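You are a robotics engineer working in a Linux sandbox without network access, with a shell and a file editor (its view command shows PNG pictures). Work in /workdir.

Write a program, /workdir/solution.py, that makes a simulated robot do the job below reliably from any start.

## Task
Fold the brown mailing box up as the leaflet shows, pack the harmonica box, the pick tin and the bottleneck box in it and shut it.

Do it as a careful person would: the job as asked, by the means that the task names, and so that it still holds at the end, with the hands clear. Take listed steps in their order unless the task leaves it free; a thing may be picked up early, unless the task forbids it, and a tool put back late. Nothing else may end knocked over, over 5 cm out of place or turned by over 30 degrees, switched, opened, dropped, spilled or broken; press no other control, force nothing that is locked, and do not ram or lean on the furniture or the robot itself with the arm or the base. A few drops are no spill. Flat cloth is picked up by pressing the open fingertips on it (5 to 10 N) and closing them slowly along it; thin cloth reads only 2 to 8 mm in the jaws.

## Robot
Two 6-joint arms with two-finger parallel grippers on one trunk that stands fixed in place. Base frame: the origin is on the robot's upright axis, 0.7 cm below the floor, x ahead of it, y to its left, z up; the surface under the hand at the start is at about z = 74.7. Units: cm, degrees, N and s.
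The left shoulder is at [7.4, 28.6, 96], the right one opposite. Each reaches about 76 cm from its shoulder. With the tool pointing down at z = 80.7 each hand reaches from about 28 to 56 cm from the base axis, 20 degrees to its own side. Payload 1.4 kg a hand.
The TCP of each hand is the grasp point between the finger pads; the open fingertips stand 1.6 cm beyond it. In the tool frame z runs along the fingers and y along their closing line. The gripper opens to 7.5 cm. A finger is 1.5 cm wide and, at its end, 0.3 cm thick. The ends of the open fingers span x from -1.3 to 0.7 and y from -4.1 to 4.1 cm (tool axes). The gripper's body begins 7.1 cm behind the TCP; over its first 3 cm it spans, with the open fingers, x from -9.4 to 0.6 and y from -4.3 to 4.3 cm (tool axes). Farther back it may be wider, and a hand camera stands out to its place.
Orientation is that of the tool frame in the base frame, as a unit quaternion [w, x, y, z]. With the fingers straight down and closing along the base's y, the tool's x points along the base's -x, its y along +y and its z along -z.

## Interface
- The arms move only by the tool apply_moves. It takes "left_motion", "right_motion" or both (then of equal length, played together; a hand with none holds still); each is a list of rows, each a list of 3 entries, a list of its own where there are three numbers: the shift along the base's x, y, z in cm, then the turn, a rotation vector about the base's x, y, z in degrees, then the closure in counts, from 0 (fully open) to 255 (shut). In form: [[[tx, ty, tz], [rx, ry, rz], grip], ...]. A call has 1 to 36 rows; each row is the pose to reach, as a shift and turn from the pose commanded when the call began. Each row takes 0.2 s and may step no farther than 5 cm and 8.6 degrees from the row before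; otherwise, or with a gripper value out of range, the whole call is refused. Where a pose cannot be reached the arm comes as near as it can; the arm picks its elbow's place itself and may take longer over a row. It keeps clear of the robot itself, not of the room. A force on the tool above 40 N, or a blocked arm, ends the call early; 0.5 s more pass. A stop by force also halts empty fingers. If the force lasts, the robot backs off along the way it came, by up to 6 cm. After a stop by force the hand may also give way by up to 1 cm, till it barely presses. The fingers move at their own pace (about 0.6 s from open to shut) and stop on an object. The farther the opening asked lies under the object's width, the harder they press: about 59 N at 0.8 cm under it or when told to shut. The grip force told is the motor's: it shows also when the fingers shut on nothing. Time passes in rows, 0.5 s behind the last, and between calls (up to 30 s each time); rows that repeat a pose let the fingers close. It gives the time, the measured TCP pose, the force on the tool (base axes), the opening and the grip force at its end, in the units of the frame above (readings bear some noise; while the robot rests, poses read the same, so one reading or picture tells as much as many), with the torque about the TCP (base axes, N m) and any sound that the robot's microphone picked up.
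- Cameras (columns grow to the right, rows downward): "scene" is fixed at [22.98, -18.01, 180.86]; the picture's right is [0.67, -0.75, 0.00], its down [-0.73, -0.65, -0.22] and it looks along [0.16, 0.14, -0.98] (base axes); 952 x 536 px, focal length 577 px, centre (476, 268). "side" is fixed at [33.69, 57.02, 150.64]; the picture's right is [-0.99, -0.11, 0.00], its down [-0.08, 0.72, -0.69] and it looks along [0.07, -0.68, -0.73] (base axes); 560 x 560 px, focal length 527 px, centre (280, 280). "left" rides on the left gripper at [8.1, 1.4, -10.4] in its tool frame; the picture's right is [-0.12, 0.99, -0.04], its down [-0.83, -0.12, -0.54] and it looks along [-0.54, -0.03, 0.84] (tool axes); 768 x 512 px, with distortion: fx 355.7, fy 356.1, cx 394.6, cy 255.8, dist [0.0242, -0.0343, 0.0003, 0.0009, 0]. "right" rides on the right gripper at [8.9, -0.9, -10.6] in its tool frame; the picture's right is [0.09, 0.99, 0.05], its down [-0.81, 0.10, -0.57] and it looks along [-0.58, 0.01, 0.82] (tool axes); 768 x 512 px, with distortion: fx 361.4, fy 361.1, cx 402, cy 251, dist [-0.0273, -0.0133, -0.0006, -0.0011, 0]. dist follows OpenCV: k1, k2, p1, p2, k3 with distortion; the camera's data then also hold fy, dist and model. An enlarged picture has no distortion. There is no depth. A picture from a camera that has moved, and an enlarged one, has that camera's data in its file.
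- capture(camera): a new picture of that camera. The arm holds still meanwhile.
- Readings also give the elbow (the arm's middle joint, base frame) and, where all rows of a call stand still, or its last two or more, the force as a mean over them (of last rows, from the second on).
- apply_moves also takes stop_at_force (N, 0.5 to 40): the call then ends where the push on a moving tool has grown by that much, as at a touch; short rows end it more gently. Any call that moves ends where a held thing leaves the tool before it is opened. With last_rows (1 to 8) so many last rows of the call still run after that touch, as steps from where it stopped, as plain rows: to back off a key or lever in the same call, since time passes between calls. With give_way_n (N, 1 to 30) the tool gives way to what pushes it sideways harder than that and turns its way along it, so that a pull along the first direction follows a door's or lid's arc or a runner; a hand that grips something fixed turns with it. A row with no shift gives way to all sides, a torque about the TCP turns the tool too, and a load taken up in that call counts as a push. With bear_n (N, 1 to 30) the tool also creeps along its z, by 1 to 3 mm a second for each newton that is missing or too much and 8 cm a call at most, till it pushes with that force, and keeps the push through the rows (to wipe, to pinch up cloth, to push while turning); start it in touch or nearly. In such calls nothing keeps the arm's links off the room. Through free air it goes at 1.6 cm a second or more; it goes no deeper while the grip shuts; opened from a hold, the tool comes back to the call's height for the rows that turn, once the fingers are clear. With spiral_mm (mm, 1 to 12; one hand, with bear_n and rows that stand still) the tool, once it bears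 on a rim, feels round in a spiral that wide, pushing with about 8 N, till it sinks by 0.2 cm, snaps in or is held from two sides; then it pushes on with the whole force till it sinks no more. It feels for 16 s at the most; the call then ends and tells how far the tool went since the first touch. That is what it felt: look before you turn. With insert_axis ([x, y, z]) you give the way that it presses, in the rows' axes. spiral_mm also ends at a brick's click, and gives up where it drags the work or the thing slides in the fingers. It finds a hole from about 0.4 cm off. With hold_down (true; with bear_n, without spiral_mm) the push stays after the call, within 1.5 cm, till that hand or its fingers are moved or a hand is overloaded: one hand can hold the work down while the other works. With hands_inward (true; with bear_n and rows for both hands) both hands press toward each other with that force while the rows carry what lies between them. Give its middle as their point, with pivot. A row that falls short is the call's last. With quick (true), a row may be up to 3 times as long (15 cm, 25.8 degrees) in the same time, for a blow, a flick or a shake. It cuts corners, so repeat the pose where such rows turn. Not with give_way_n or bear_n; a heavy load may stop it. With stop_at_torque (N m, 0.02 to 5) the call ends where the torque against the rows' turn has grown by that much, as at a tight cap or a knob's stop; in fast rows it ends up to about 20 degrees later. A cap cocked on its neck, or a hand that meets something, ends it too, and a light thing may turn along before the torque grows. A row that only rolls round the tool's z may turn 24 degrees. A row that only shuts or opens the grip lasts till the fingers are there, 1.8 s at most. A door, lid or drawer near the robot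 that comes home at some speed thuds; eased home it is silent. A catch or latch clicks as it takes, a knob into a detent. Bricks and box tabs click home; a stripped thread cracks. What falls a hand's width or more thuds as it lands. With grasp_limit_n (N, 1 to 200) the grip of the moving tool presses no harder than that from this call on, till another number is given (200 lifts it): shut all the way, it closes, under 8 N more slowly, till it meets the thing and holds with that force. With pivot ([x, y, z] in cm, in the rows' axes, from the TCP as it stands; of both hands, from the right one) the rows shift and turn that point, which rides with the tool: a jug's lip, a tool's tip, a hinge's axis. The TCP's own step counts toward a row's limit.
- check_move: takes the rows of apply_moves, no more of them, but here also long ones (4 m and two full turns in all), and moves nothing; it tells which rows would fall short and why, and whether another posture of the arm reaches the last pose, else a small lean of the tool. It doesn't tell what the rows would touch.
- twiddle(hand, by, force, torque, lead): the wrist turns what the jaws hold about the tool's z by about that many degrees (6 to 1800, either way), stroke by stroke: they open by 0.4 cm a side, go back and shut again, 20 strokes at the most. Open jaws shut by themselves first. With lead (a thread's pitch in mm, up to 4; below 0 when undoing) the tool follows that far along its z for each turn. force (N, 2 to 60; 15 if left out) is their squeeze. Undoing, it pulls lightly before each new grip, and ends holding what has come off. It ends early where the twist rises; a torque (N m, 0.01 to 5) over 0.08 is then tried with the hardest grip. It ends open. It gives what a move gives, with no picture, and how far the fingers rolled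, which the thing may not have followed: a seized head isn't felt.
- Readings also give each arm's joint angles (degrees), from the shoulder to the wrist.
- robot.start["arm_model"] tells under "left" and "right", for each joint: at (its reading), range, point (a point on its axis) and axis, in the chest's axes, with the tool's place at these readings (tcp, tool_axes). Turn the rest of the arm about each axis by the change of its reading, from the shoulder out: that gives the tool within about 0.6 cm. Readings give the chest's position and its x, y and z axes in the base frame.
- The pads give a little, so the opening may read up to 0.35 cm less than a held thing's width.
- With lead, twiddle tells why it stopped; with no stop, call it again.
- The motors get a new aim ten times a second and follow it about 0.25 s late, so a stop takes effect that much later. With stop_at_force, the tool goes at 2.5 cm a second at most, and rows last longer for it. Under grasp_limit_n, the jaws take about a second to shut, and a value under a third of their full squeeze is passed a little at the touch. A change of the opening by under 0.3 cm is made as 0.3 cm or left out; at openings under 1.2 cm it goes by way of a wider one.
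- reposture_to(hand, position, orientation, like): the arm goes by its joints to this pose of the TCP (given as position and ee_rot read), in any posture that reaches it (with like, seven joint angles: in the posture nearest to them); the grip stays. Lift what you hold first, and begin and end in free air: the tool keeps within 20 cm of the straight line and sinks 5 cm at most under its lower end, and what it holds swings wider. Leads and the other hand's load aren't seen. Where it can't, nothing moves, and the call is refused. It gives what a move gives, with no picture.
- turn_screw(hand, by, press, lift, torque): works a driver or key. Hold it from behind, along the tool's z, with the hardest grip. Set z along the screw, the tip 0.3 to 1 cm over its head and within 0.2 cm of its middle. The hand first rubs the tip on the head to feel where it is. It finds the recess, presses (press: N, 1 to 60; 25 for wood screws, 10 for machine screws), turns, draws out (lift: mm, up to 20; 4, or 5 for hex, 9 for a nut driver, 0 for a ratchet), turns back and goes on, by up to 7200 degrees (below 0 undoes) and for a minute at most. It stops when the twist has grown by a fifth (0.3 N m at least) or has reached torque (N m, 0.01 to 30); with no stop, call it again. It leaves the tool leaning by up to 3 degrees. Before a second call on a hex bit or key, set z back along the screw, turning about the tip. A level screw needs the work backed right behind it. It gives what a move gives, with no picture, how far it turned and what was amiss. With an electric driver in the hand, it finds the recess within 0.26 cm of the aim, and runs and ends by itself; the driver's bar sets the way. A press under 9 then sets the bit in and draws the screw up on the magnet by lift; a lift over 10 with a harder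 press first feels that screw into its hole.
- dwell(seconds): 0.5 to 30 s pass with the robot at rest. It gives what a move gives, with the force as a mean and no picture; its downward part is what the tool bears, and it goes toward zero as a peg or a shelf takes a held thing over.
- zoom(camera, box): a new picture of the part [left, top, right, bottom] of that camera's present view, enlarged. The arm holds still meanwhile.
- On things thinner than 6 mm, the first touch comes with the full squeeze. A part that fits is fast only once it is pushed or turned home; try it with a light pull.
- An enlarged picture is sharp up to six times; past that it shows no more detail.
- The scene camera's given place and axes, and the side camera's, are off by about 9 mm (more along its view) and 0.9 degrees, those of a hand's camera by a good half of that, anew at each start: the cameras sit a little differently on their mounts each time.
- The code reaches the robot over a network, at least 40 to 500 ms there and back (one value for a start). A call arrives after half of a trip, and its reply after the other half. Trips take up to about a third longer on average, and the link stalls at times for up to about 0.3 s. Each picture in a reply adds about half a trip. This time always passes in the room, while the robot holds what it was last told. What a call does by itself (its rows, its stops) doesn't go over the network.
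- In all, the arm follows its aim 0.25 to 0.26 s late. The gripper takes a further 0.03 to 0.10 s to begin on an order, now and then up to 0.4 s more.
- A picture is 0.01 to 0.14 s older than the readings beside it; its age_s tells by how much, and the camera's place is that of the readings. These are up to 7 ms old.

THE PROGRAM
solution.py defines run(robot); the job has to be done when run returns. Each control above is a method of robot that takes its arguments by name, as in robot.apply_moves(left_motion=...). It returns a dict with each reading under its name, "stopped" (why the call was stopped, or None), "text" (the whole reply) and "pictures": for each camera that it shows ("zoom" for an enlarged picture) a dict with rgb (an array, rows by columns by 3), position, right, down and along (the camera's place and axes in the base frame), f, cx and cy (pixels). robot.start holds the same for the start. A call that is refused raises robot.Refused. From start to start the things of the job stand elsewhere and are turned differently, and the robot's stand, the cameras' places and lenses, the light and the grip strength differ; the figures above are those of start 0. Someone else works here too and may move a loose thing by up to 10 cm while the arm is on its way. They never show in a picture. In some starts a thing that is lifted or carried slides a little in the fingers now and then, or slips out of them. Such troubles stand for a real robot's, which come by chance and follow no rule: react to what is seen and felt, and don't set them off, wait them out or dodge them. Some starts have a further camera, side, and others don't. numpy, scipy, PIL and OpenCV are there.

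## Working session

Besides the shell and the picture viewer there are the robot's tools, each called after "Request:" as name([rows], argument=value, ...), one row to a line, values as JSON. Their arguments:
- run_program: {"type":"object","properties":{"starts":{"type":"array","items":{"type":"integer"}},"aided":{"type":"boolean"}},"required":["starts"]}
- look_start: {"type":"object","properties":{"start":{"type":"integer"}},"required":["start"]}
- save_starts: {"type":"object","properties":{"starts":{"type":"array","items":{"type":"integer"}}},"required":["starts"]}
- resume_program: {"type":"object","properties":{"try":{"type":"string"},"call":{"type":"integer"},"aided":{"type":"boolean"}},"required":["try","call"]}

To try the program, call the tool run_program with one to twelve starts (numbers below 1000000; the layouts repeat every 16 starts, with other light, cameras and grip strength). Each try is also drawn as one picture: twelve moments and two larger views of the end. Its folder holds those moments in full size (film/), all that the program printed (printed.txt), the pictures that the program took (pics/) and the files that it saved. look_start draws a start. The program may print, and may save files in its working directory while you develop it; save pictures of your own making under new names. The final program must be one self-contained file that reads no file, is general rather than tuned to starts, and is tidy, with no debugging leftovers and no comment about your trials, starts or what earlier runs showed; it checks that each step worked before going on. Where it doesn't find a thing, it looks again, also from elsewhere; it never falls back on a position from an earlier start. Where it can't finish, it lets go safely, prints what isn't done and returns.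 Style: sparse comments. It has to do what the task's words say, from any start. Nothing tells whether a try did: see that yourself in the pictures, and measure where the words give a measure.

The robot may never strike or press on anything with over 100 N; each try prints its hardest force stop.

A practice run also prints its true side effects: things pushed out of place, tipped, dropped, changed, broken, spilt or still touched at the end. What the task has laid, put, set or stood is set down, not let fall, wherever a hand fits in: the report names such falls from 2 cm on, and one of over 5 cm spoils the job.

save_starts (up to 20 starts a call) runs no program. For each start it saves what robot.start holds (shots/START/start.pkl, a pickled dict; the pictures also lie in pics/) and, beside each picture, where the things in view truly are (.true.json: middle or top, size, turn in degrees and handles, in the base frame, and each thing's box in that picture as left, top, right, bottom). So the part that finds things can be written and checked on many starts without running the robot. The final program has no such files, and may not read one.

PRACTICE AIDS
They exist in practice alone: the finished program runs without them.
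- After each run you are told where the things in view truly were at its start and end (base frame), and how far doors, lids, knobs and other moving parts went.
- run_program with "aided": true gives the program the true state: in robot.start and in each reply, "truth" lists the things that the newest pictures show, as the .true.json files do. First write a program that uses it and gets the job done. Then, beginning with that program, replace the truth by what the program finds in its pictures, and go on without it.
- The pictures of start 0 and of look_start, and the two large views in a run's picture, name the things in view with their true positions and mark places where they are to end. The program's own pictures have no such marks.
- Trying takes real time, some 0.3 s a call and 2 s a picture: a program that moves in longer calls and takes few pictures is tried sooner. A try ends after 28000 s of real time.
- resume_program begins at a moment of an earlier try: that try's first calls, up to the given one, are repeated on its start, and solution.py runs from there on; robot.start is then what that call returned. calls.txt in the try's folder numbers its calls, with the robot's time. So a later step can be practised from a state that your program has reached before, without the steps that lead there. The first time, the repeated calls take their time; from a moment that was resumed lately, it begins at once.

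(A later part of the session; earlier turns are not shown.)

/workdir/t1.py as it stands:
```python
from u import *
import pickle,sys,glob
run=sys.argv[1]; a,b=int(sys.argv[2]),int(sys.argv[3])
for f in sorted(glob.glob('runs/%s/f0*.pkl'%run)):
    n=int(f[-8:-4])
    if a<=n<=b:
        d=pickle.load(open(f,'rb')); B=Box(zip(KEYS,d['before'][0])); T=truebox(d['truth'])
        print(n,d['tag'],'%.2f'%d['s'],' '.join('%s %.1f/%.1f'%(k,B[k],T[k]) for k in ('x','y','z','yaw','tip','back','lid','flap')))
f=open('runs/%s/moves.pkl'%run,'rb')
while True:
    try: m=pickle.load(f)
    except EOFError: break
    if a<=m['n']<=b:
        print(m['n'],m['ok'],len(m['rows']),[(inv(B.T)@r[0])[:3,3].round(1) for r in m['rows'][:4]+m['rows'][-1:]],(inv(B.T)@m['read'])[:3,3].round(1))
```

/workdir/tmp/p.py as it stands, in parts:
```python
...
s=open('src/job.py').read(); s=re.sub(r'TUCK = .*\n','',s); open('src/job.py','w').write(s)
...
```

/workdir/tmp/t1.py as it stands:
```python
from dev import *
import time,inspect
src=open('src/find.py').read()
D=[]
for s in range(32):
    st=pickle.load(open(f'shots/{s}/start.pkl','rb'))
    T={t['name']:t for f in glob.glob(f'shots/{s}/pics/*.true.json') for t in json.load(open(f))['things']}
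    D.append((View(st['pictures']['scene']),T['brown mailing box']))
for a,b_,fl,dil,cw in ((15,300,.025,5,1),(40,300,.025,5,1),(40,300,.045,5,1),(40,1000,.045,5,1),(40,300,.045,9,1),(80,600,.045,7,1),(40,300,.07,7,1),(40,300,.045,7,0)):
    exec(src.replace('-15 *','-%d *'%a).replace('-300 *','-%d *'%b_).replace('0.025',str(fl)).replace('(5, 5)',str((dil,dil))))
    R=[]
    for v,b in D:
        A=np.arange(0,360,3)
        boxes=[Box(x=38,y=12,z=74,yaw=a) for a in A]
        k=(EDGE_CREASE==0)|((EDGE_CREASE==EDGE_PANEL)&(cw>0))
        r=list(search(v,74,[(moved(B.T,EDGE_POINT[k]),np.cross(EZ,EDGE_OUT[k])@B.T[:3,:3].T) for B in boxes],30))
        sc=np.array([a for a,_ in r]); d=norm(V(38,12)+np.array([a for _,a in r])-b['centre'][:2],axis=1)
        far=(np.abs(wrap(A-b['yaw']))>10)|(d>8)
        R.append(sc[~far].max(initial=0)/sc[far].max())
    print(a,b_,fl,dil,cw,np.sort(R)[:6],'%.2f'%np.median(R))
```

View /workdir/tmp/v.png

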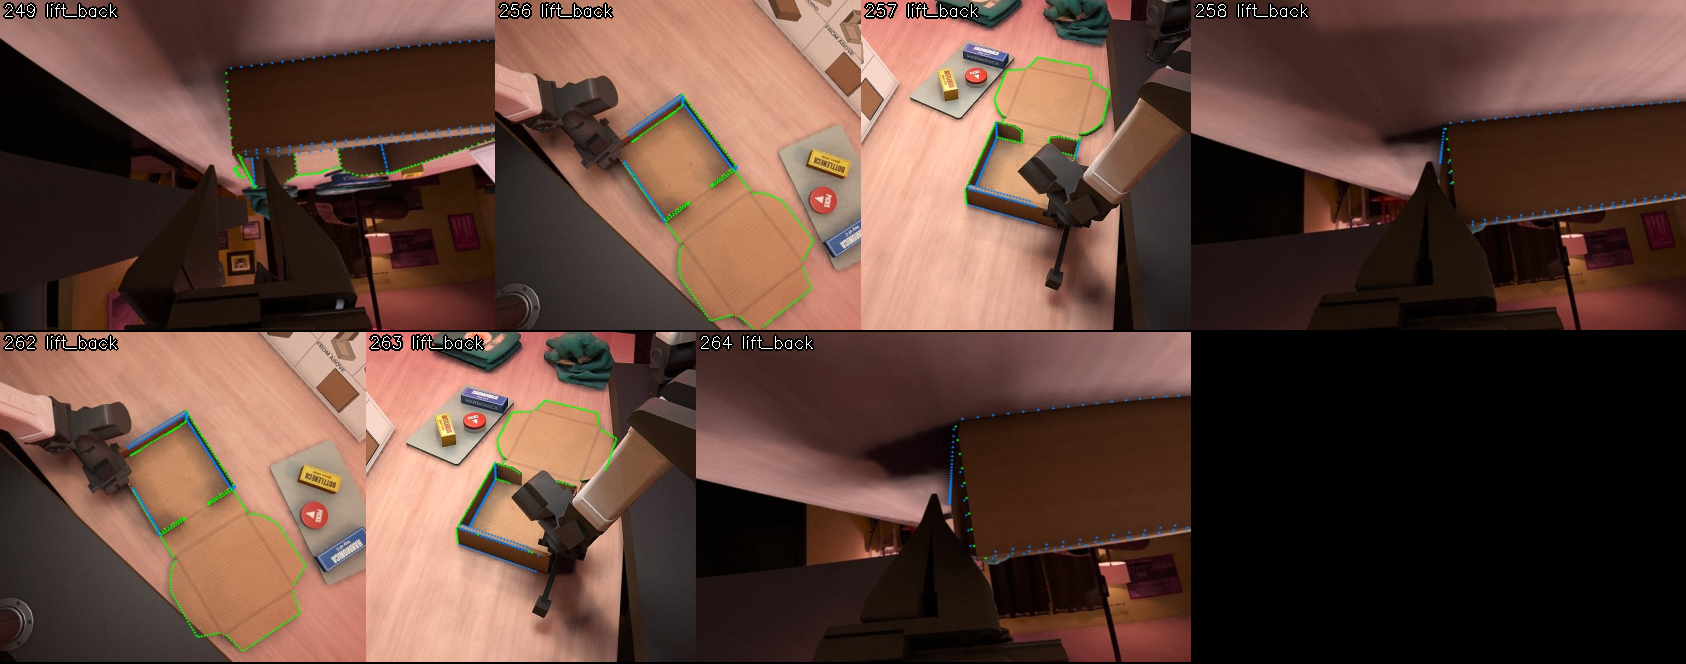

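```bash
cd /workdir && ./ll 084_start2 345 381 200 | awk -F'|' '{print $1,$3}' | awk '{printf "%s;", $0} NR%5==0{print ""}' | cut -c1-330; echo; ./py t1.py 084_start2 346 370 | grep -v True | cut -c1-200; python3 tools.py -r 084_start2 -n 'n in (294,295,346,353,354,355)' -c 6 -H 300; cp tmp/v.png tmp/a.png; python3 tools.py -r 084_start1 -n 'n in (393,394,405,406,410,411,412)' -c 7 -H 300; cp tmp/v.png tmp/b.png;  python3 tools.py -r 084_start3 -n 'n in (315,316,321,323,324,341,342)' -c 7 -H 300; python3 -c "
import cv2,numpy as np
I=[cv2.imread('/workdir/tmp/%s.png'%n) for n in 'abv']; w=max(i.shape[1] for i in I)
cv2.imwrite('/workdir/tmp/v.png',np.vstack([np.pad(i,((0,0),(0,w-i.shape[1]),(0,0))) for i in I]))"
```

```text
[345]    R[9.8 28.9 3.0] F[-1 -1 4] w6.5;[347]    R[10.1 28.8 2.8] F[-0 0 1] w6.5;[348] B=49   R[11.4 29.5 0.3] F[1 -3 16] w6.5;[349]    R[10.6 29.4 0.2] F[-6 -3 14] w4.3;[350]    R[9.7 29.5 1.4] F[4 -3 22] w3.3;
[351]    R[11.3 29.3 2.9] F[6 1 1] w7.5;[352]    R[9.5 29.6 3.9] F[2 -0 -1] w7.5;[356]    R[9.6 28.6 2.6] F[-6 -2 -1] w6.6;[361]    R[10.5 28.8 2.0] F[-1 -1 3] w6.6;[362]    R[10.3 28.8 2.1] F[-0 0 -0] w6.6;
[363]    R[10.7 29.1 0.1] F[0 -2 23] w6.6;[364]    R[10.2 29.1 0.2] F[-5 -4 15] w4.3;[365]    R[9.1 29.1 1.3] F[2 -2 24] w3.3;[366]    R[10.8 29.0 2.9] F[-7 -1 -0] w7.5;[367]    R[8.8 29.3 3.5] F[5 -0 0] w7.5;
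[371]    R[10.0 28.9 2.5] F[1 -1 1] w6.6;[373]    R[10.1 28.8 2.4] F[0 -0 3] w6.6;[374]    R[11.2 29.2 0.1] F[-5 -3 21] w6.5;[375]    R[11.2 29.2 0.0] F[-2 -3 17] w4.3;[376]    R[10.1 29.2 1.3] F[2 -3 24] w3.2;
[377]    R[11.7 29.1 2.8] F[5 -1 3] w7.5;[378]    R[9.8 29.5 3.5] F[4 0 -0] w7.5;

346 break_crease W+ 0.64 x 40.0/40.8 y 12.3/12.7 z 74.7/74.7 yaw -173.4/-173.0 tip 48.0/48.0 back 50.9/52.0 lid 0.4/-1.0 flap 57.6/57.3
355 break_crease W+ 0.52 x 40.0/41.0 y 12.3/12.5 z 74.7/74.9 yaw -173.4/-174.0 tip 48.1/48.0 back 51.0/49.0 lid 0.3/-0.6 flap 57.2/57.3
357 break_crease W+ 0.44 x 40.1/41.0 y 12.1/12.5 z 74.7/74.9 yaw -174.0/-174.0 tip 48.0/48.0 back 49.2/49.4 lid 0.2/-0.6 flap 58.0/57.3
360 break_crease W+ 0.56 x 40.1/41.0 y 12.1/12.5 z 74.7/74.9 yaw -174.0/-174.0 tip 48.0/48.0 back 49.2/49.4 lid 0.2/-0.6 flap 58.0/57.3
370 break_crease W+ 0.51 x 40.1/41.0 y 12.1/12.5 z 74.8/74.9 yaw -173.9/-174.0 tip 48.0/48.0 back 49.7/48.7 lid -0.0/-0.2 flap 58.3/57.2
/workdir/runs/084_start2 6
/workdir/runs/084_start1 7
/workdir/runs/084_start3 7
```

View /workdir/tmp/v.png

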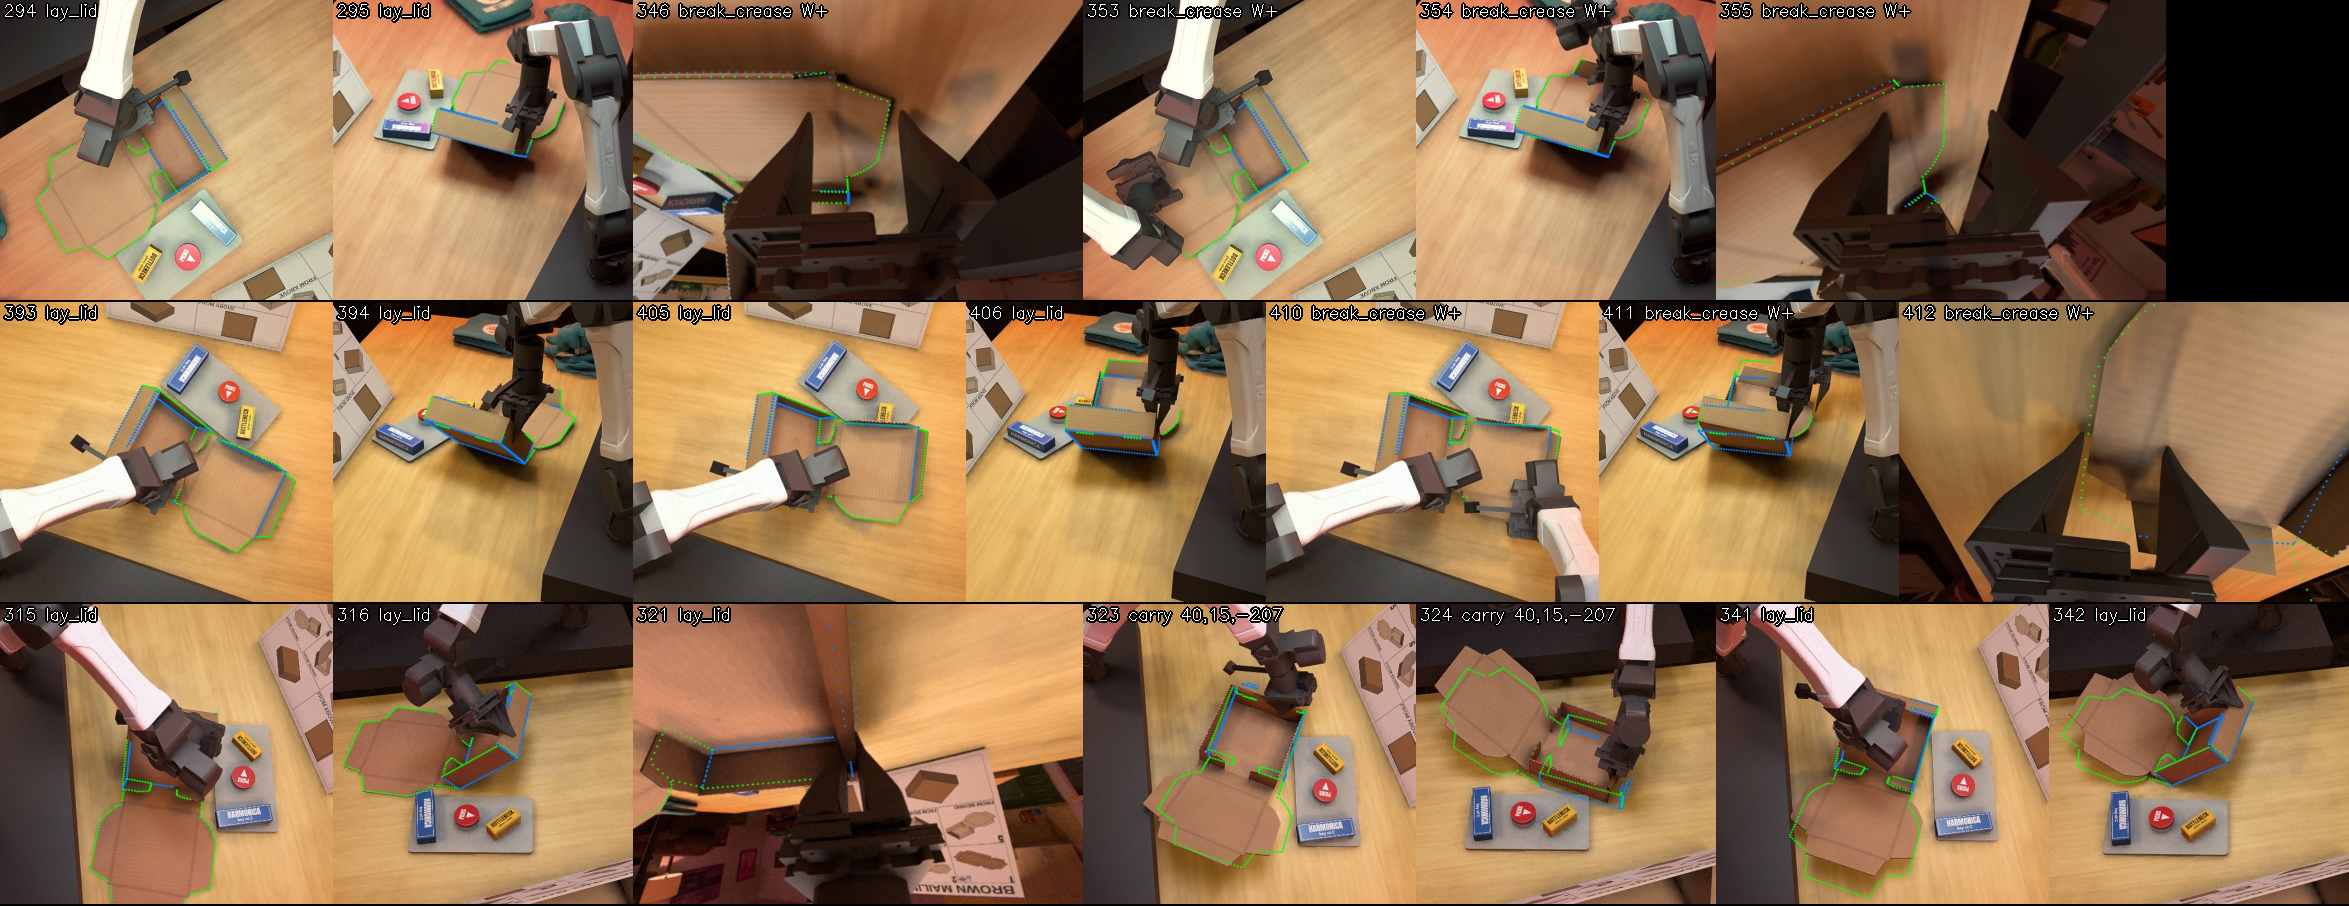

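```bash
cd /workdir && for s in 0 1 2 3 6 8 9 10 11 13 15; do echo -n "$s: "; ./lg 084_start$s 200 | grep -E '^\[[0-9]+\] bc' | sed -E 's/^\[[0-9]+\] bc ([^:]+):.*\1=([0-9]+).*/\1=\2/; s/^\[[0-9]+\] bc ([^:]+):.*/\1:x/' | tr '\n' ' '; echo; done; for s in 6 8 10 11 15; do ./lg 084_start$s 130 'MARK pack_all'; done
```

```text
0: S-=15 S+=14 
1: S-=13 S+=14 FL=19 W-=7 W-=24 W+:x 
2: S-=16 S+=15 FL:x FL:x FL=19 W+:x W+:x W+:x W+:x W+:x W+:x W+:x W+:x W+:x W+:x W+:x 
3: S-:x S-=20 S+=15 FL:x 
6: S+=16 S-=14 FL=20 W-:x W-=21 W+:x W+=21 
8: S-=14 S+=16 FL=20 W-:x W-:x W-=14 W+:x W+:x W+=4 W+=18 
9: S-=17 S+=16 FL=20 W+:x W+:x W+=15 W-=18 
10: S-=15 S+=16 FL:x FL=20 W-=19 W+=17 
11: S-=16 S+=17 FL:x FL:x FL=19 W-=23 W+=17 W-:x 
13: S+=16 S-=17 FL=18 W-=19 W+=20 
15: S-=15 S+=16 FL=20 W-=18 W+=18 
runs/084_start6
[663] shut: W+=90(98)
[690] shut: BE-=90 B=58 L=57 FL=41
[697] shut: B=53 L=55 W+=90(95)
[724] shut: box 39.8 4.2 174 S+=91 BE+=90 FL=38
[756] shut: box 40.8 7.5 175 
[787] shut: box 41.5 10.9 174 ERR(-0.1 -2.0 -0.1 +1) L=56(50)
[819] shut: box 41.9 15.5 172 BE+=91 B=61
TROUBLE shut_lid Trouble('the lid stays open')
runs/084_start8
   [680] shut sc+si+le 0.48
[680] shut: ERR(-1.8 +0.5 +0.3 +1) BE-=92 B=57 L=56 W-=97(82) FL=42
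   [687] shut sc+si+ri 0.48
[687] shut: ERR(-1.7 +0.5 +0.3 +1) B=53 L=55 W-=97(83)
   [713] shut sc+si+le 0.52
[713] shut: box 41.4 13.0 169 ERR(-1.8 +0.6 +0.3 +1) BE-=114 BE+=112 W-=96(86) W+=86 FL=54(60)
   [720] shut sc+si+ri 0.48
[720] shut: ERR(-1.8 +0.6 +0.3 +1) W-=96(87)
[746] shut: box 42.6 17.1 170 ERR(-1.8 +0.5 +0.3 +1) S+=92 BE-=89 BE+=89 W-=96(88) W+=91 FL=51
   [753] shut sc+si+ri 0.47
[753] shut: ERR(-1.7 +0.6 +0.3 +0) W-=96(88)
[778] shut: box 43.8 22.2 171 ERR(-1.9 +0.5 +0.3 +1) S+=89 BE-=112 BE+=109 W+=86
[808] shut: box 44.7 26.2 172 ERR(-1.9 +0.6 +0.3 +1) BE-=119 BE+=89
TROUBLE shut_lid Trouble('the lid stays open')
   !! [810] shut_lid left hand  row 4 (row 4: joint 4 at its end (1 is at the shoulder); short by 0.5 cm and 0.0 degrees)
runs/084_start10
[607] shut: W-=97(91)
[633] shut: B=60 L=53
   [640] shut sc+si+ri 0.49
[640] shut: B=52 L=47(54)
   [667] shut sc+si+le 0.49
[667] shut: B=87(97) L=86 W-=94 FL=43(86)
runs/084_start11
[590] shut: W+=91(85)
   [617] shut sc+si+le 0.55
[617] shut: B=88 L=94 FL=85
runs/084_start15
[435] shut: 
[460] shut: B=86 L=80 FL=89
[471] press_lid: T=92 I=87
[475] press_lid: 
[481] press_lid: 
   set shut 0.00 None
TROUBLE shut Trouble('no hand reaches')
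```

```bash
cd /workdir && f(){ ./ll $1 $2 $3 200 | sed -E 's/ w[0-9.]+//g; s/\[-?[0-9.]+ /[/g' ; echo; }; f 084_start6 664 686; f 084_start10 608 629; f 084_start15 436 456; f 084_start11 591 613
```

```text
[664]  | L[-8.7 7.3] F[1 0] | R[30.8 11.4] F[-0 0]
[665]  | L[-8.9 2.9] F[0 1] | R[30.8 11.4] F[-0 1]
[666] B=90 L=22 | L[-8.8 2.9] F[0 0] | R[7.5 13.2] F[2 0]
[667]  | L[-8.5 4.7] F[0 1] | R[7.5 13.2] F[2 0]
[668] BE-=90 L=50 | L[-8.5 4.7] F[-0 -0] | R[6.8 7.3] F[1 5]
[669]  | L[-15.1 6.4] F[0 0] | R[6.8 7.3] F[2 3]
[670] L=58 | L[-15.1 6.4] F[-0 -1] | R[6.3 6.6] F[2 2]
[671] L=61 | L[-15.1 6.4] F[1 -0] | R[6.1 6.2] F[-1 2]
[672] L=65 | L[-15.1 6.4] F[-0 -0] | R[6.3 5.7] F[-1 2]
[673]  | L[-9.2 13.2] F[-1 -1] | R[6.3 5.7] F[-0 2]
[674]  | L[-9.1 13.7] F[-2 -1] | R[6.3 5.7] F[-1 2]
[675]  | L[-9.2 13.2] F[-0 0] | R[6.3 5.7] F[-0 2]
[676] L=67 FL=60 | L[-9.5 9.9] F[-1 2] | R[6.3 5.7] F[-0 0]
[677] B=85 L=72 FL=90 | L[-7.6 9.0] F[-3 1] | R[6.5 5.6] F[-0 1]
[678] L=76 FL=96 | L[-7.5 7.6] F[-1 1] | R[6.6 5.5] F[0 0]
[679] L=79 FL=83 | L[-7.5 7.6] F[-3 2] | R[6.8 4.7] F[5 7]
[680]  | L[-7.9 6.3] F[-5 4] | R[6.8 4.8] F[3 6]
[681]  | L[-7.9 6.3] F[-4 3] | R[6.8 4.8] F[6 17]
[682] B=89 L=88 FL=33 | L[-14.2 8.7] F[1 -2] | R[6.8 3.6] F[1 12]
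[683] FL=25 | L[-14.2 8.7] F[1 -1] | R[6.7 3.6] F[2 17]
[685] BE+=88 B=65 L=56 FL=41 | L[-14.2 8.7] F[-0 -1] | R[7.2 15.1] F[1 -3]
[686]  | L[-14.2 8.7] F[-0 -0] | R[7.1 15.1] F[0 -1]

[608]  | L[-8.9 3.1] F[1 1] | R[30.5 11.9] F[0 0]
[609] B=90 L=22 | L[-8.9 3.1] F[-0 1] | R[7.6 13.1] F[1 1]
[610]  | L[-8.7 4.9] F[1 -0] | R[7.6 13.1] F[1 2]
[611] L=48 | L[-8.6 4.9] F[-1 0] | R[6.7 7.4] F[1 2]
[612]  | L[-15.0 6.5] F[1 -1] | R[6.7 7.4] F[1 2]
[613] L=56 | L[-15.0 6.5] F[1 -0] | R[6.2 6.6] F[2 2]
[614] L=60 | L[-15.0 6.5] F[1 -2] | R[6.1 6.1] F[1 5]
[615] L=64 | L[-15.0 6.5] F[0 -2] | R[6.3 5.6] F[-1 2]
[616]  | L[-9.3 13.4] F[-0 -0] | R[6.3 5.6] F[-1 2]
[617]  | L[-9.2 13.4] F[-1 -0] | R[6.3 5.6] F[0 2]
[618]  | L[-9.2 13.8] F[-0 -1] | R[6.3 5.6] F[0 2]
[619] L=67 FL=58 | L[-9.7 10.0] F[0 1] | R[6.3 5.6] F[-0 1]
[620] B=85 L=72 FL=96 | L[-7.4 9.0] F[-3 1] | R[6.5 5.5] F[0 0]
[621] L=75 | L[-7.5 7.6] F[-1 2] | R[6.6 5.4] F[0 1]
[622] L=79 FL=87 | L[-7.5 7.6] F[-1 2] | R[6.8 4.6] F[3 7]
[623]  | L[-7.8 6.4] F[-4 3] | R[6.8 4.6] F[4 6]
[624]  | L[-7.8 6.4] F[-3 2] | R[6.8 4.6] F[5 16]
[625]  | L[-14.0 8.8] F[2 -0] | R[6.8 4.6] F[3 15]
[626]  | L[-14.0 8.9] F[1 -0] | R[6.7 4.5] F[4 21]
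[628] B=65 L=55 FL=55 | L[-14.0 8.9] F[1 -1] | R[7.3 15.2] F[1 -1]
[629]  | L[-14.0 8.9] F[1 -1] | R[7.3 15.2] F[1 -1]

[436]  | L[-9.0 8.1] F[0 1] | R[30.4 12.1] F[-0 1]
[437]  | L[-8.9 3.1] F[-2 2] | R[30.4 12.1] F[-0 0]
[438] B=90 L=21 | L[-8.9 3.1] F[-2 1] | R[7.6 13.1] F[1 2]
[439]  | L[-8.6 4.8] F[-0 -0] | R[7.6 13.1] F[1 2]
[440] L=48 | L[-8.6 4.8] F[-0 1] | R[6.8 7.4] F[1 3]
[441]  | L[-14.9 6.5] F[1 -1] | R[6.8 7.4] F[0 2]
[442] L=56 | L[-14.9 6.5] F[0 -0] | R[6.3 6.6] F[1 2]
[443] L=59 | L[-14.9 6.5] F[0 0] | R[6.1 6.2] F[0 3]
[444] L=63 | L[-14.9 6.5] F[1 -0] | R[6.3 5.7] F[0 2]
[445]  | L[-9.4 13.2] F[0 -0] | R[6.3 5.7] F[-1 2]
[446]  | L[-9.2 13.5] F[-1 -0] | R[6.3 5.7] F[-1 2]
[447] L=66 FL=59 | L[-9.6 10.0] F[1 2] | R[6.3 5.7] F[-1 1]
[448] B=85 L=71 FL=97 | L[-7.3 9.1] F[-3 0] | R[6.4 5.5] F[0 2]
[449] L=73 FL=101 | L[-7.4 7.7] F[-1 2] | R[6.4 5.5] F[-0 1]
[450] L=80 FL=89 | L[-7.4 7.7] F[-1 2] | R[6.7 4.6] F[1 3]
[451]  | L[-7.7 6.4] F[-3 2] | R[6.7 4.6] F[2 4]
[452]  | L[-7.7 6.5] F[-3 2] | R[6.7 4.6] F[3 16]
[453]  | L[-14.1 8.8] F[2 -1] | R[6.6 4.6] F[4 15]
[454]  | L[-14.1 8.9] F[1 -1] | R[6.6 4.6] F[4 21]
[456]  | L[-14.1 8.9] F[1 -1] | R[7.2 15.4] F[0 -2]

[591]  | L[-8.7 7.8] F[0 0] | R[31.1 11.1] F[-2 -0]
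[592]  | L[-8.9 3.1] F[0 2] | R[31.0 11.2] F[-0 0]
[593] B=90 L=22 | L[-8.9 3.0] F[-1 1] | R[7.7 13.1] F[1 2]
[594]  | L[-8.4 4.9] F[1 2] | R[7.7 13.1] F[1 1]
[595] BE+=90 L=50 | L[-8.4 4.9] F[1 1] | R[6.8 7.3] F[2 2]
[596]  | L[-14.9 6.4] F[-1 -3] | R[6.7 7.3] F[1 3]
[597] L=56 | L[-15.1 6.4] F[0 -1] | R[6.3 6.6] F[2 4]
[598] L=58 | L[-15.1 6.4] F[1 -1] | R[6.3 6.3] F[-0 3]
[599] L=62 | L[-15.1 6.4] F[0 -0] | R[6.3 5.8] F[1 5]
[600]  | L[-9.4 13.3] F[-1 -1] | R[6.3 5.7] F[-0 2]
[601]  | L[-9.4 13.3] F[0 -0] | R[6.3 5.7] F[1 2]
[602]  | L[-9.2 13.4] F[-1 -2] | R[6.3 5.7] F[1 2]
[603] L=66 FL=60 | L[-9.7 9.9] F[-0 1] | R[6.3 5.7] F[1 2]
[604] B=88 FL=100 | L[-7.2 9.0] F[-3 3] | R[6.4 5.6] F[2 3]
[605] B=86 L=70 FL=102 | L[-7.3 7.6] F[-1 1] | R[6.5 5.5] F[1 2]
[606]  | L[-7.4 7.6] F[-2 0] | R[6.5 5.5] F[2 8]
[607] L=76 | L[-7.4 6.0] F[-1 1] | R[6.6 4.9] F[1 5]
[608] B=88 L=94 FL=85 | L[-7.2 6.1] F[-1 0] | R[7.2 2.9] F[2 11]
[609]  | L[-14.0 9.0] F[-1 -0] | R[7.2 2.9] F[1 10]
[610] B=90 L=92 FL=88 | L[-14.0 9.0] F[0 -1] | R[7.0 2.9] F[2 16]
[612] B=88 L=94 FL=85 | L[-14.0 9.0] F[0 -0] | R[7.4 15.2] F[1 -1]
[613]  | L[-14.0 9.0] F[0 -0] | R[7.4 15.2] F[-0 -1]
```

```bash
cd /workdir && f(){ ./ll $1 $2 $3 200 | sed -E 's/ w[0-9.]+//g; s/\[-?[0-9.]+ /[/g' | grep -E '=|box' ; echo; }; f 084_start6 698 721; f 084_start10 641 663; f 084_start8 655 676; f 084_start8 688 710; grep -h '!!' runs/084_start{8,10,11}/log.txt | grep -v click | cut -c1-170
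```

```text
[701] B=64 L=59 | L[-8.9 2.9] F[-0 1] | R[7.5 12.8] F[2 0]
[703] BE+=102 B=68 W+=88 | L[-9.1 4.7] F[-2 1] | R[6.1 11.7] F[7 15]
[704] BE+=112 B=71 W+=86 | L[-14.9 6.2] F[1 -1] | R[5.5 11.3] F[4 11]
[705] box 40.2 4.6 174 BE-=104 BE+=117 | L[-14.9 6.2] F[-0 -1] | R[4.6 10.5] F[2 11]
[706] BE-=91 BE+=119 | L[-14.9 6.2] F[1 -1] | R[4.3 10.3] F[2 12]
[710] B=78 W+=89 | L[-9.9 10.3] F[0 0] | R[5.0 8.2] F[2 11]
[711] BE+=118 FL=45 | L[-6.6 9.0] F[-2 0] | R[5.3 7.6] F[1 10]
[712] BE+=116 FL=59 | L[-6.8 7.8] F[-1 2] | R[5.4 7.4] F[0 8]
[713] BE+=115 FL=55 | L[-6.9 7.8] F[-1 1] | R[5.3 7.5] F[4 11]
[714] FL=70 | L[-6.9 6.4] F[-1 2] | R[5.1 7.4] F[2 10]
[715] BE+=110 FL=67 | L[-7.3 6.2] F[-4 0] | R[4.9 7.4] F[3 21]
[716] BE+=107 L=61 W+=94 FL=54 | L[-14.2 8.9] F[1 -2] | R[4.8 7.0] F[1 17]
[717] BE+=90 B=90 L=88 FL=21 | L[-14.1 8.9] F[0 -1] | R[6.1 3.4] F[0 13]
[719] B=58 L=57 W+=90 FL=38 | L[-14.1 8.9] F[-0 0] | R[7.2 15.4] F[0 -2]
[721] S+=91 B=53 L=55 | L[-14.1 8.9] F[0 -1] | R[8.9 17.6] F[-3 -1]

[644] B=66 L=54 | L[-9.0 3.1] F[-1 1] | R[7.4 13.2] F[-0 1]
[646] BE+=107 B=74 L=57 W-=94 W+=84 | L[-8.8 4.8] F[-1 1] | R[5.3 10.8] F[6 11]
[647] BE+=109 B=76 | L[-15.0 6.4] F[-0 -1] | R[5.5 10.2] F[3 8]
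[648] B=78 W+=87 | L[-15.0 6.4] F[1 -0] | R[4.7 9.6] F[3 9]
[649] BE+=107 W+=93 | L[-15.0 6.4] F[1 -1] | R[4.5 9.2] F[-0 12]
[651] BE+=105 | L[-9.2 13.2] F[-0 0] | R[4.4 9.3] F[0 15]
[653] BE+=101 | L[-9.6 9.7] F[0 1] | R[4.5 9.0] F[1 14]
[654] FL=58 | L[-7.0 9.1] F[-2 1] | R[4.6 8.9] F[0 14]
[655] FL=56 | L[-7.0 7.7] F[0 2] | R[4.6 8.9] F[-0 13]
[659] BE+=96 FL=52 | L[-14.1 9.0] F[0 -1] | R[4.3 8.4] F[3 26]
[660] BE+=90 B=90 L=86 FL=42 | L[-14.2 8.9] F[0 -1] | R[4.1 7.3] F[-0 26]
[662] box 38.0 4.6 173 B=87 | L[-14.2 8.9] F[1 -0] | R[7.1 15.4] F[0 -3]

[656] B=90 L=22 | L[-8.9 3.0] F[1 0] | R[7.6 13.0] F[1 1]
[657] BE+=90 | L[-8.5 4.7] F[2 1] | R[7.6 13.0] F[2 1]
[658] L=49 | L[-8.5 4.7] F[-0 -0] | R[6.8 7.3] F[0 3]
[660] L=56 | L[-15.1 6.4] F[-0 -0] | R[6.2 6.6] F[3 3]
[661] L=59 | L[-15.1 6.4] F[-0 0] | R[6.2 6.3] F[-2 0]
[662] L=62 | L[-15.1 6.4] F[-0 -1] | R[6.3 5.7] F[-0 3]
[666] L=66 FL=61 | L[-9.7 9.9] F[-1 1] | R[6.2 5.8] F[-0 2]
[667] B=85 L=70 FL=98 | L[-7.2 9.1] F[-3 1] | R[6.5 5.6] F[0 1]
[668] FL=102 | L[-7.3 7.7] F[-0 1] | R[6.5 5.6] F[0 3]
[670] L=76 | L[-7.4 5.9] F[-2 1] | R[6.6 4.9] F[2 4]
[671] FL=96 | L[-7.8 5.7] F[-2 -1] | R[6.5 4.7] F[2 15]
[672] B=88 L=89 FL=30 | L[-14.0 8.9] F[1 -0] | R[6.9 3.3] F[-0 9]
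[673] FL=26 | L[-14.0 8.9] F[0 -1] | R[6.8 3.2] F[0 15]
[675] B=64 L=56 FL=42 | L[-14.0 8.9] F[0 -0] | R[7.5 15.1] F[2 -2]

[691] B=63 L=59 | L[-8.9 3.0] F[0 -0] | R[7.6 12.8] F[1 0]
[693] box 40.8 9.6 170 BE+=102 B=67 W+=88 | L[-9.5 4.4] F[-3 1] | R[5.7 11.4] F[9 14]
[694] box 41.1 10.9 170 BE-=108 BE+=107 B=68 | L[-14.9 6.4] F[2 -1] | R[5.5 10.0] F[3 8]
[695] box 41.4 12.9 169  | L[-14.9 6.4] F[1 0] | R[5.2 8.0] F[3 5]
[701] FL=60 | L[-6.6 7.7] F[0 1] | R[6.4 5.9] F[1 5]
[703] FL=75 | L[-6.6 6.3] F[0 3] | R[6.4 5.9] F[4 8]
[704] BE+=110 | L[-6.6 6.4] F[0 2] | R[6.2 5.9] F[9 19]
[705] BE+=112 FL=55 | L[-13.9 8.9] F[0 -1] | R[6.1 5.8] F[6 18]
[706] BE-=114 BE+=115 B=75 | L[-13.9 8.9] F[0 -1] | R[5.8 5.7] F[7 23]
[708] BE+=112 B=53 W+=86 | L[-13.9 8.9] F[1 -1] | R[7.2 15.3] F[-1 -2]

   !! [105] stand_up S+ stopped in row 5 (left hand): the force on the tool passed its limit at 40 N 
   !! [810] shut_lid left hand  row 4 (row 4: joint 4 at its end (1 is at the shoulder); short by 0.5 cm and 0.0 degrees)
   !! [92] break_crease S+ stopped in row 10 (left hand): the force on the tool passed its limit at 40 N 
   !! [94] break_crease S+ left hand  row 4 (row 4: joint 4 at its end (1 is at the shoulder); short by 1.3 cm and 0.0 degrees)
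   !! [430] overbend W+ right hand  row 34 (row 34: the arm would meet the other arm; short by 1.6 cm and 5.0 degrees)
   !! [450] overbend W+ right hand  row 20 (row 20: the arm would meet the other arm; short by 0.9 cm and 7.0 degrees)
   !! [452] overbend W+ right hand  row 1 (row 1: the arm would meet the other arm; short by 1.5 cm and 0.0 degrees)
   !! [470] overbend W+ right hand  row 20 (row 20: the arm would meet the other arm; short by 1.0 cm and 8.0 degrees)
   !! [472] overbend W+ right hand  row 1 (row 1: the arm would meet the other arm; short by 1.5 cm and 0.0 degrees)
   !! [351] break_crease W- stopped in row 10 (right hand): the force on the tool passed its limit at 40 N 
   !! [467] pack harm stopped in row 4 (left hand): the held thing left the tool; the commanded pose is now the measured one
   !! [532] pack bott stopped in row 5 (left hand): the held thing left the tool; the commanded pose is now the measured one
   !! [549] pack bott stopped in row 5 (left hand): the held thing left the tool; the commanded pose is now the measured one
```

```bash
cd /workdir && for s in 6 9 13; do ./lg 084_start$s 110 'MARK fold_wings' | sed -n '1,/shut/p' | grep -v -E '^\[[0-9]+\] pack [a-z]+: *$' | sed -E 's/^ +//; s/spot //; s/ +/ /g' | tr '\n' ';' | cut -c1-3300; echo; echo; done
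```

```text
runs/084_start6;[456] harm sc+si [ 72.5 -24.6 75.6] err [ 0.9 1.5 -0.2] +1 ;[458] pick sc+si [ 66.5 -29.9 75.6] err [ 1. 1. -0.2] ;[460] bott sc+si [ 58.4 -27.6 75.6] err [ 0.8 0.7 -0.2] +1 ;[463] pick ri+sc [ 66. -30.1 75.6] err [ 0.5 0.8 -0.2] ;!! [468] pack pick stopped in row 5 (right hand): the held thing left the tool; the commanded pose is now t;[480] pick sc+si+ri [ 66. -30.2 75.6] err [ 0.9 1. -0.2] ;[483] pick ri+sc [ 65.5 -30.3 75.6] err [ 0.4 0.9 -0.2] ;[504] pick sc+si+ri [37.7 -0.7 75. ] err [ 0.9 0.4 -0.1] ;[507] bott ri+sc [ 58.3 -27.9 75.6] err [ 0.7 0.4 -0.2] +3 ;!! [513] pack bott stopped in row 5 (right hand): the held thing left the tool; the commanded pose is now t;[520] bott sc+si+ri [ 58.2 -28.8 75.6] err [ 0.6 0.2 -0.2] +0 ;[524] bott ri+sc [ 58.3 -28.4 75.6] err [ 0.7 0.6 -0.2] +0 ;[546] bott sc+si+ri [37.3 6.8 75. ] err [ 0.3 0.5 -0.1] +1 ;[549] harm ri+sc [ 72.5 -25.4 75.6] err [ 0.9 0.7 -0.2] +1 ;[557] harm sc+si+ri [ 70.1 -25.6 75.6] err [ 0.7 0.3 -0.2] +1 ;[560] harm ri+sc [ 70.1 -25.3 75.6] err [ 0.7 0.6 -0.2] +1 ;[568] harm sc+si+ri [ 69.1 -25. 75.6] err [ 0.8 0.9 -0.2] +1 ;[571] harm ri+sc [ 69. -25.4 75.6] err [ 0.7 0.5 -0.2] +1 ;[579] harm sc+si+ri [ 68. -25.2 75.6] err [ 0.7 0.7 -0.2] +2 ;[582] harm ri+sc [ 67.8 -25.6 75.6] err [ 0.5 0.3 -0.2] +2 ;[589] harm sc+si+ri [ 67.2 -25.3 75.6] err [ 0.7 0.6 -0.2] +0 ;[592] harm ri+sc [ 67.3 -25. 75.6] err [ 0.8 0.9 -0.2] +0 ;[600] harm sc+si+ri [ 66. -26.1 75.6] err [ 0.7 0.8 -0.2] -2 ;[603] harm ri+sc [ 65.9 -26.5 75.6] err [ 0.6 0.4 -0.2] +0 ;!! [610] pack harm heard: thud / stopped in row 13 (right hand): the held thing left the tool; the commande;[615] pack harm sc+si+ri 0.53;[615] pack harm: S-=91 BE-=86;[618] pack harm sc+si+ri 0.52;[621] harm sc+si+ri [47.3 2.3 75. ] err [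 0.8 6.8 -4.6] +4 TILT7;[626] harm le+sc [47.3 -1.8 75. ] err [ 0.8 2.7 -4.6] +2 TILT7;MISHAP pack harm the harmonica box has moved;[631] pack harm: W+=90(98);[634] harm le+sc [47.5 -2.7 75. ] err [ 1. 1.8 -4.6] +2 TILT7;[655] harm sc+si+le [43.1 2.5 75. ] err [ 0.4 0.8 -0.1] +3 ;[663] shut: W+=90(98);


runs/084_start9;[441] harm sc [67.4 12.9 75.8] err [-0.3 -0.7 0. ] -1 ;[442] pick sc [67.6 6.9 75.8] err [-0.3 -0.6 0. ] ;[443] bott sc [64.8 -1.2 75.8] err [-0.4 -0.6 0. ] +1 ;[446] bott le+sc [64.6 -1.1 75.8] err [-0.6 -0.5 0. ] +1 ;[453] bott sc+le [62.7 1.3 75.8] err [-0.5 -0.3 0. ] -2 ;[456] bott le+sc [62.4 1.9 75.8] err [-0.8 0.3 0. ] -2 ;[475] bott sc+le [44.3 9.8 75.3] err [-0.4 -0.3 0.1] +0 ;[478] harm le+sc [67.6 13.8 75.9] err [-0.1 0.2 0.1] +1 ;[485] harm sc+le [67.5 13.5 75.9] err [-0.2 -0.1 0.1] -1 ;[488] harm le+sc [67.6 13.8 75.9] err [-0.1 0.2 0.1] +1 ;[495] harm sc+le [67.5 13.6 75.9] err [-0.2 0. 0.1] -1 ;[498] harm le+sc [66.4 13.2 75.9] err [-1.3 -0.4 0.1] -1 ;[505] harm sc+le [67.5 13.4 75.9] err [-0.2 -0.2 0.1] -1 ;[508] harm le+sc [67.5 13.8 75.9] err [-0.2 0.2 0.1] +1 ;[515] harm sc+le [67.5 13.5 75.9] err [-0.2 -0.1 0.1] -1 ;[518] harm le+sc [67.6 13.8 75.9] err [-0.1 0.2 0.1] +1 ;[525] harm sc+le [67.5 13.5 75.9] err [-0.2 -0.1 0.1] -1 ;[528] harm le+sc [67.5 13.7 75.9] err [-0.2 0.1 0.1] +1 ;[535] harm sc+le [67.5 13.5 75.9] err [-0.2 -0.1 0.1] -1 ;[538] harm le+sc [67.6 13.8 75.9] err [-0.1 0.2 0.1] +1 ;[545] harm sc+le [67.4 13.4 75.9] err [-0.3 -0.2 0.1] -1 ;[548] harm le+sc [67.6 13.8 75.9] err [-0.1 0.2 0.1] -1 ;[554] harm sc+le [67.5 13.5 75.9] err [-0.2 -0.1 0.1] -1 ;[557] harm le+sc [67.6 13.8 75.9] err [-0.1 0.2 0.1] -1 ;[564] harm sc+le [67.5 13.5 75.9] err [-0.2 -0.1 0.1] -1 ;[567] harm le+sc [67.6 13.8 75.9] err [-0.1 0.2 0.1] -1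 ;[574] harm sc+le [67.6 13.6 75.9] err [-0.1 0. 0.1] -1 ;[577] harm le+sc [67.6 13.8 75.9] err [-0.1 0.2 0.1] -1 ;[584] harm sc+le [67.5 13.5 75.9] err [-0.2 -0.1 0.1] -1 ;[587] harm le+sc [67.6 13.8 75.9] err [-0.1 0.2 0.1] -1 ;[593] harm sc+le [67.6 13.5 75.9] err [-0.1 -0.1 0.1] -1 ;[596] harm le+sc [67.6 13.8 75.9] err [-0.1 0.2 0.1] -1 ;[603] harm sc+le [67.5 13.6 75.9] err [-0.2 0. 0.1] -1 ;[606] harm le+sc [67.5 13.8 75.9] err [-0.2 0.2 0.1] +1 ;[613] harm sc+le [67.6 13.5 75.9] err [-0.1 -0.1 0.1] -1 ;[616] harm le+sc [67.6 13.8 75.9] err [-0.1 0.2 0.1] -1 ;[623] harm sc+le [67.7 13.6 75.9] err [-0. 0. 0.1] -1 ;[626] harm le+sc [67.5 13.8 75.9] err [-0.2 0.2 0.1] +1 ;[633] harm sc+le [67.5 13.5 75.9] err [-0.2 0. 0.1] -1 ;[636] harm le+sc [67.5 13.8 75.9] err [-0.2 0.3 0.1] +1 ;[642] harm sc+le [67.3 13.4 75.9] err [-0.4 -0.2 0.1] -3 ;[645] harm le+sc [66.6 12.7 75.9] err [-1.1 -0.9 0.1] -1 ;[664] harm sc+le [41.7 2.2 75.3] err [-0.4 -0.2 0.1] +0 ;[667] pick le+sc [71.3 3.3 75.9] err [-0.5 -0.4 0.1] ;MISHAP draw the pick tin has moved;[671] draw: ;[674] pick le+sc [71.4 3.4 75.9] err [-0.4 -0.3 0.1] ;[680] pick sc+le [70.7 3.2 75.9] err [-0.5 -0.5 0.1] ;[683] pick le+sc [70.8 3.2 75.9] err [-0.4 -0.5 0.1] ;[689] pick sc+le LOST;[692] pick sc+le LOST;[695] pick sc+le [69.2 2.8 75.9] err [ 1.9 -0.8 1.2] TILT88;[698] pick le+sc [67.3 2.8 75.9] err [-0. -0.8 1.2] TILT88;[704] pick sc+le [64.5 7. 75.9] err [-0.6 0.1 0.1] TILT180;TROUBLE draw Trouble('the pick tin is not in the box');


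runs/084_start13;[391] harm sc [ 72.9 -11.4 75.7] err [0.3 0.7 0.2] +2 ;[392] pick sc [ 74.1 -19. 75.7] err [0.1 0.9 0.2] ;[393] bott sc [ 74.2 -27.4 75.7] err [0.2 0.8 0.2] -1 ;[396] harm ri+sc [ 72.5 -11.4 75.7] err [-0.1 0.7 0.2] +2 ;[403] harm sc+ri [ 70.3 -11. 75.7] err [-0.2 1. 0.2] -2 ;[406] harm ri+sc [ 70.3 -11. 75.7] err [-0.2 1. 0.2] -2 ;[412] harm sc+ri [ 68.7 -10.6 75.7] err [-0.1 1. 0.2] +0 ;[415] harm ri+sc [ 68.4 -11. 75.7] err [-0.4 0.6 0.2] +0 ;[432] pack harm: BE+=85;[434] harm sc+ri [43.8 -1.5 75.1] err [0.1 0.5 0.1] -0 ;[437] pick ri+sc [ 73.8 -19.3 75.7] err [-0.2 0.6 0.2] ;[444] pick sc+ri [ 73.6 -18. 75.7] err [-0.3 0.4 0.2] ;[447] pick ri+sc [ 73.7 -18.1 75.7] err [-0.2 0.3 0.2] ;[453] pick sc+ri [ 73.6 -18. 75.7] err [-0.3 0.5 0.2] ;[456] pick ri+sc [ 73.6 -18. 75.7] err [-0.3 0.5 0.2] ;[463] pick sc+ri [ 71. -17.9 75.7] err [0.2 1.4 1. ] TILT88;[466] pick ri+sc LOST;[467] pick sc LOST;[470] pick sc+ri [ 71.1 -18.6 75.7] err [0.3 0.7 1. ] TILT88;MISHAP draw the pick tin has moved;[474] draw: B=28 W+=90(83);[477] pick ri+sc [ 71. -18. 75.7] err [0.2 1.3 1. ] TILT88;[484] pick sc+ri LOST;[487] pick sc+ri LOST;[491] pick sc+le LOST;[495] pick sc+ri LOST;[499] pick sc+le LOST;[503] pick sc+ri LOST;[507] pick sc+le LOST;TROUBLE draw Trouble('the pick tin is not to be seen');
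```

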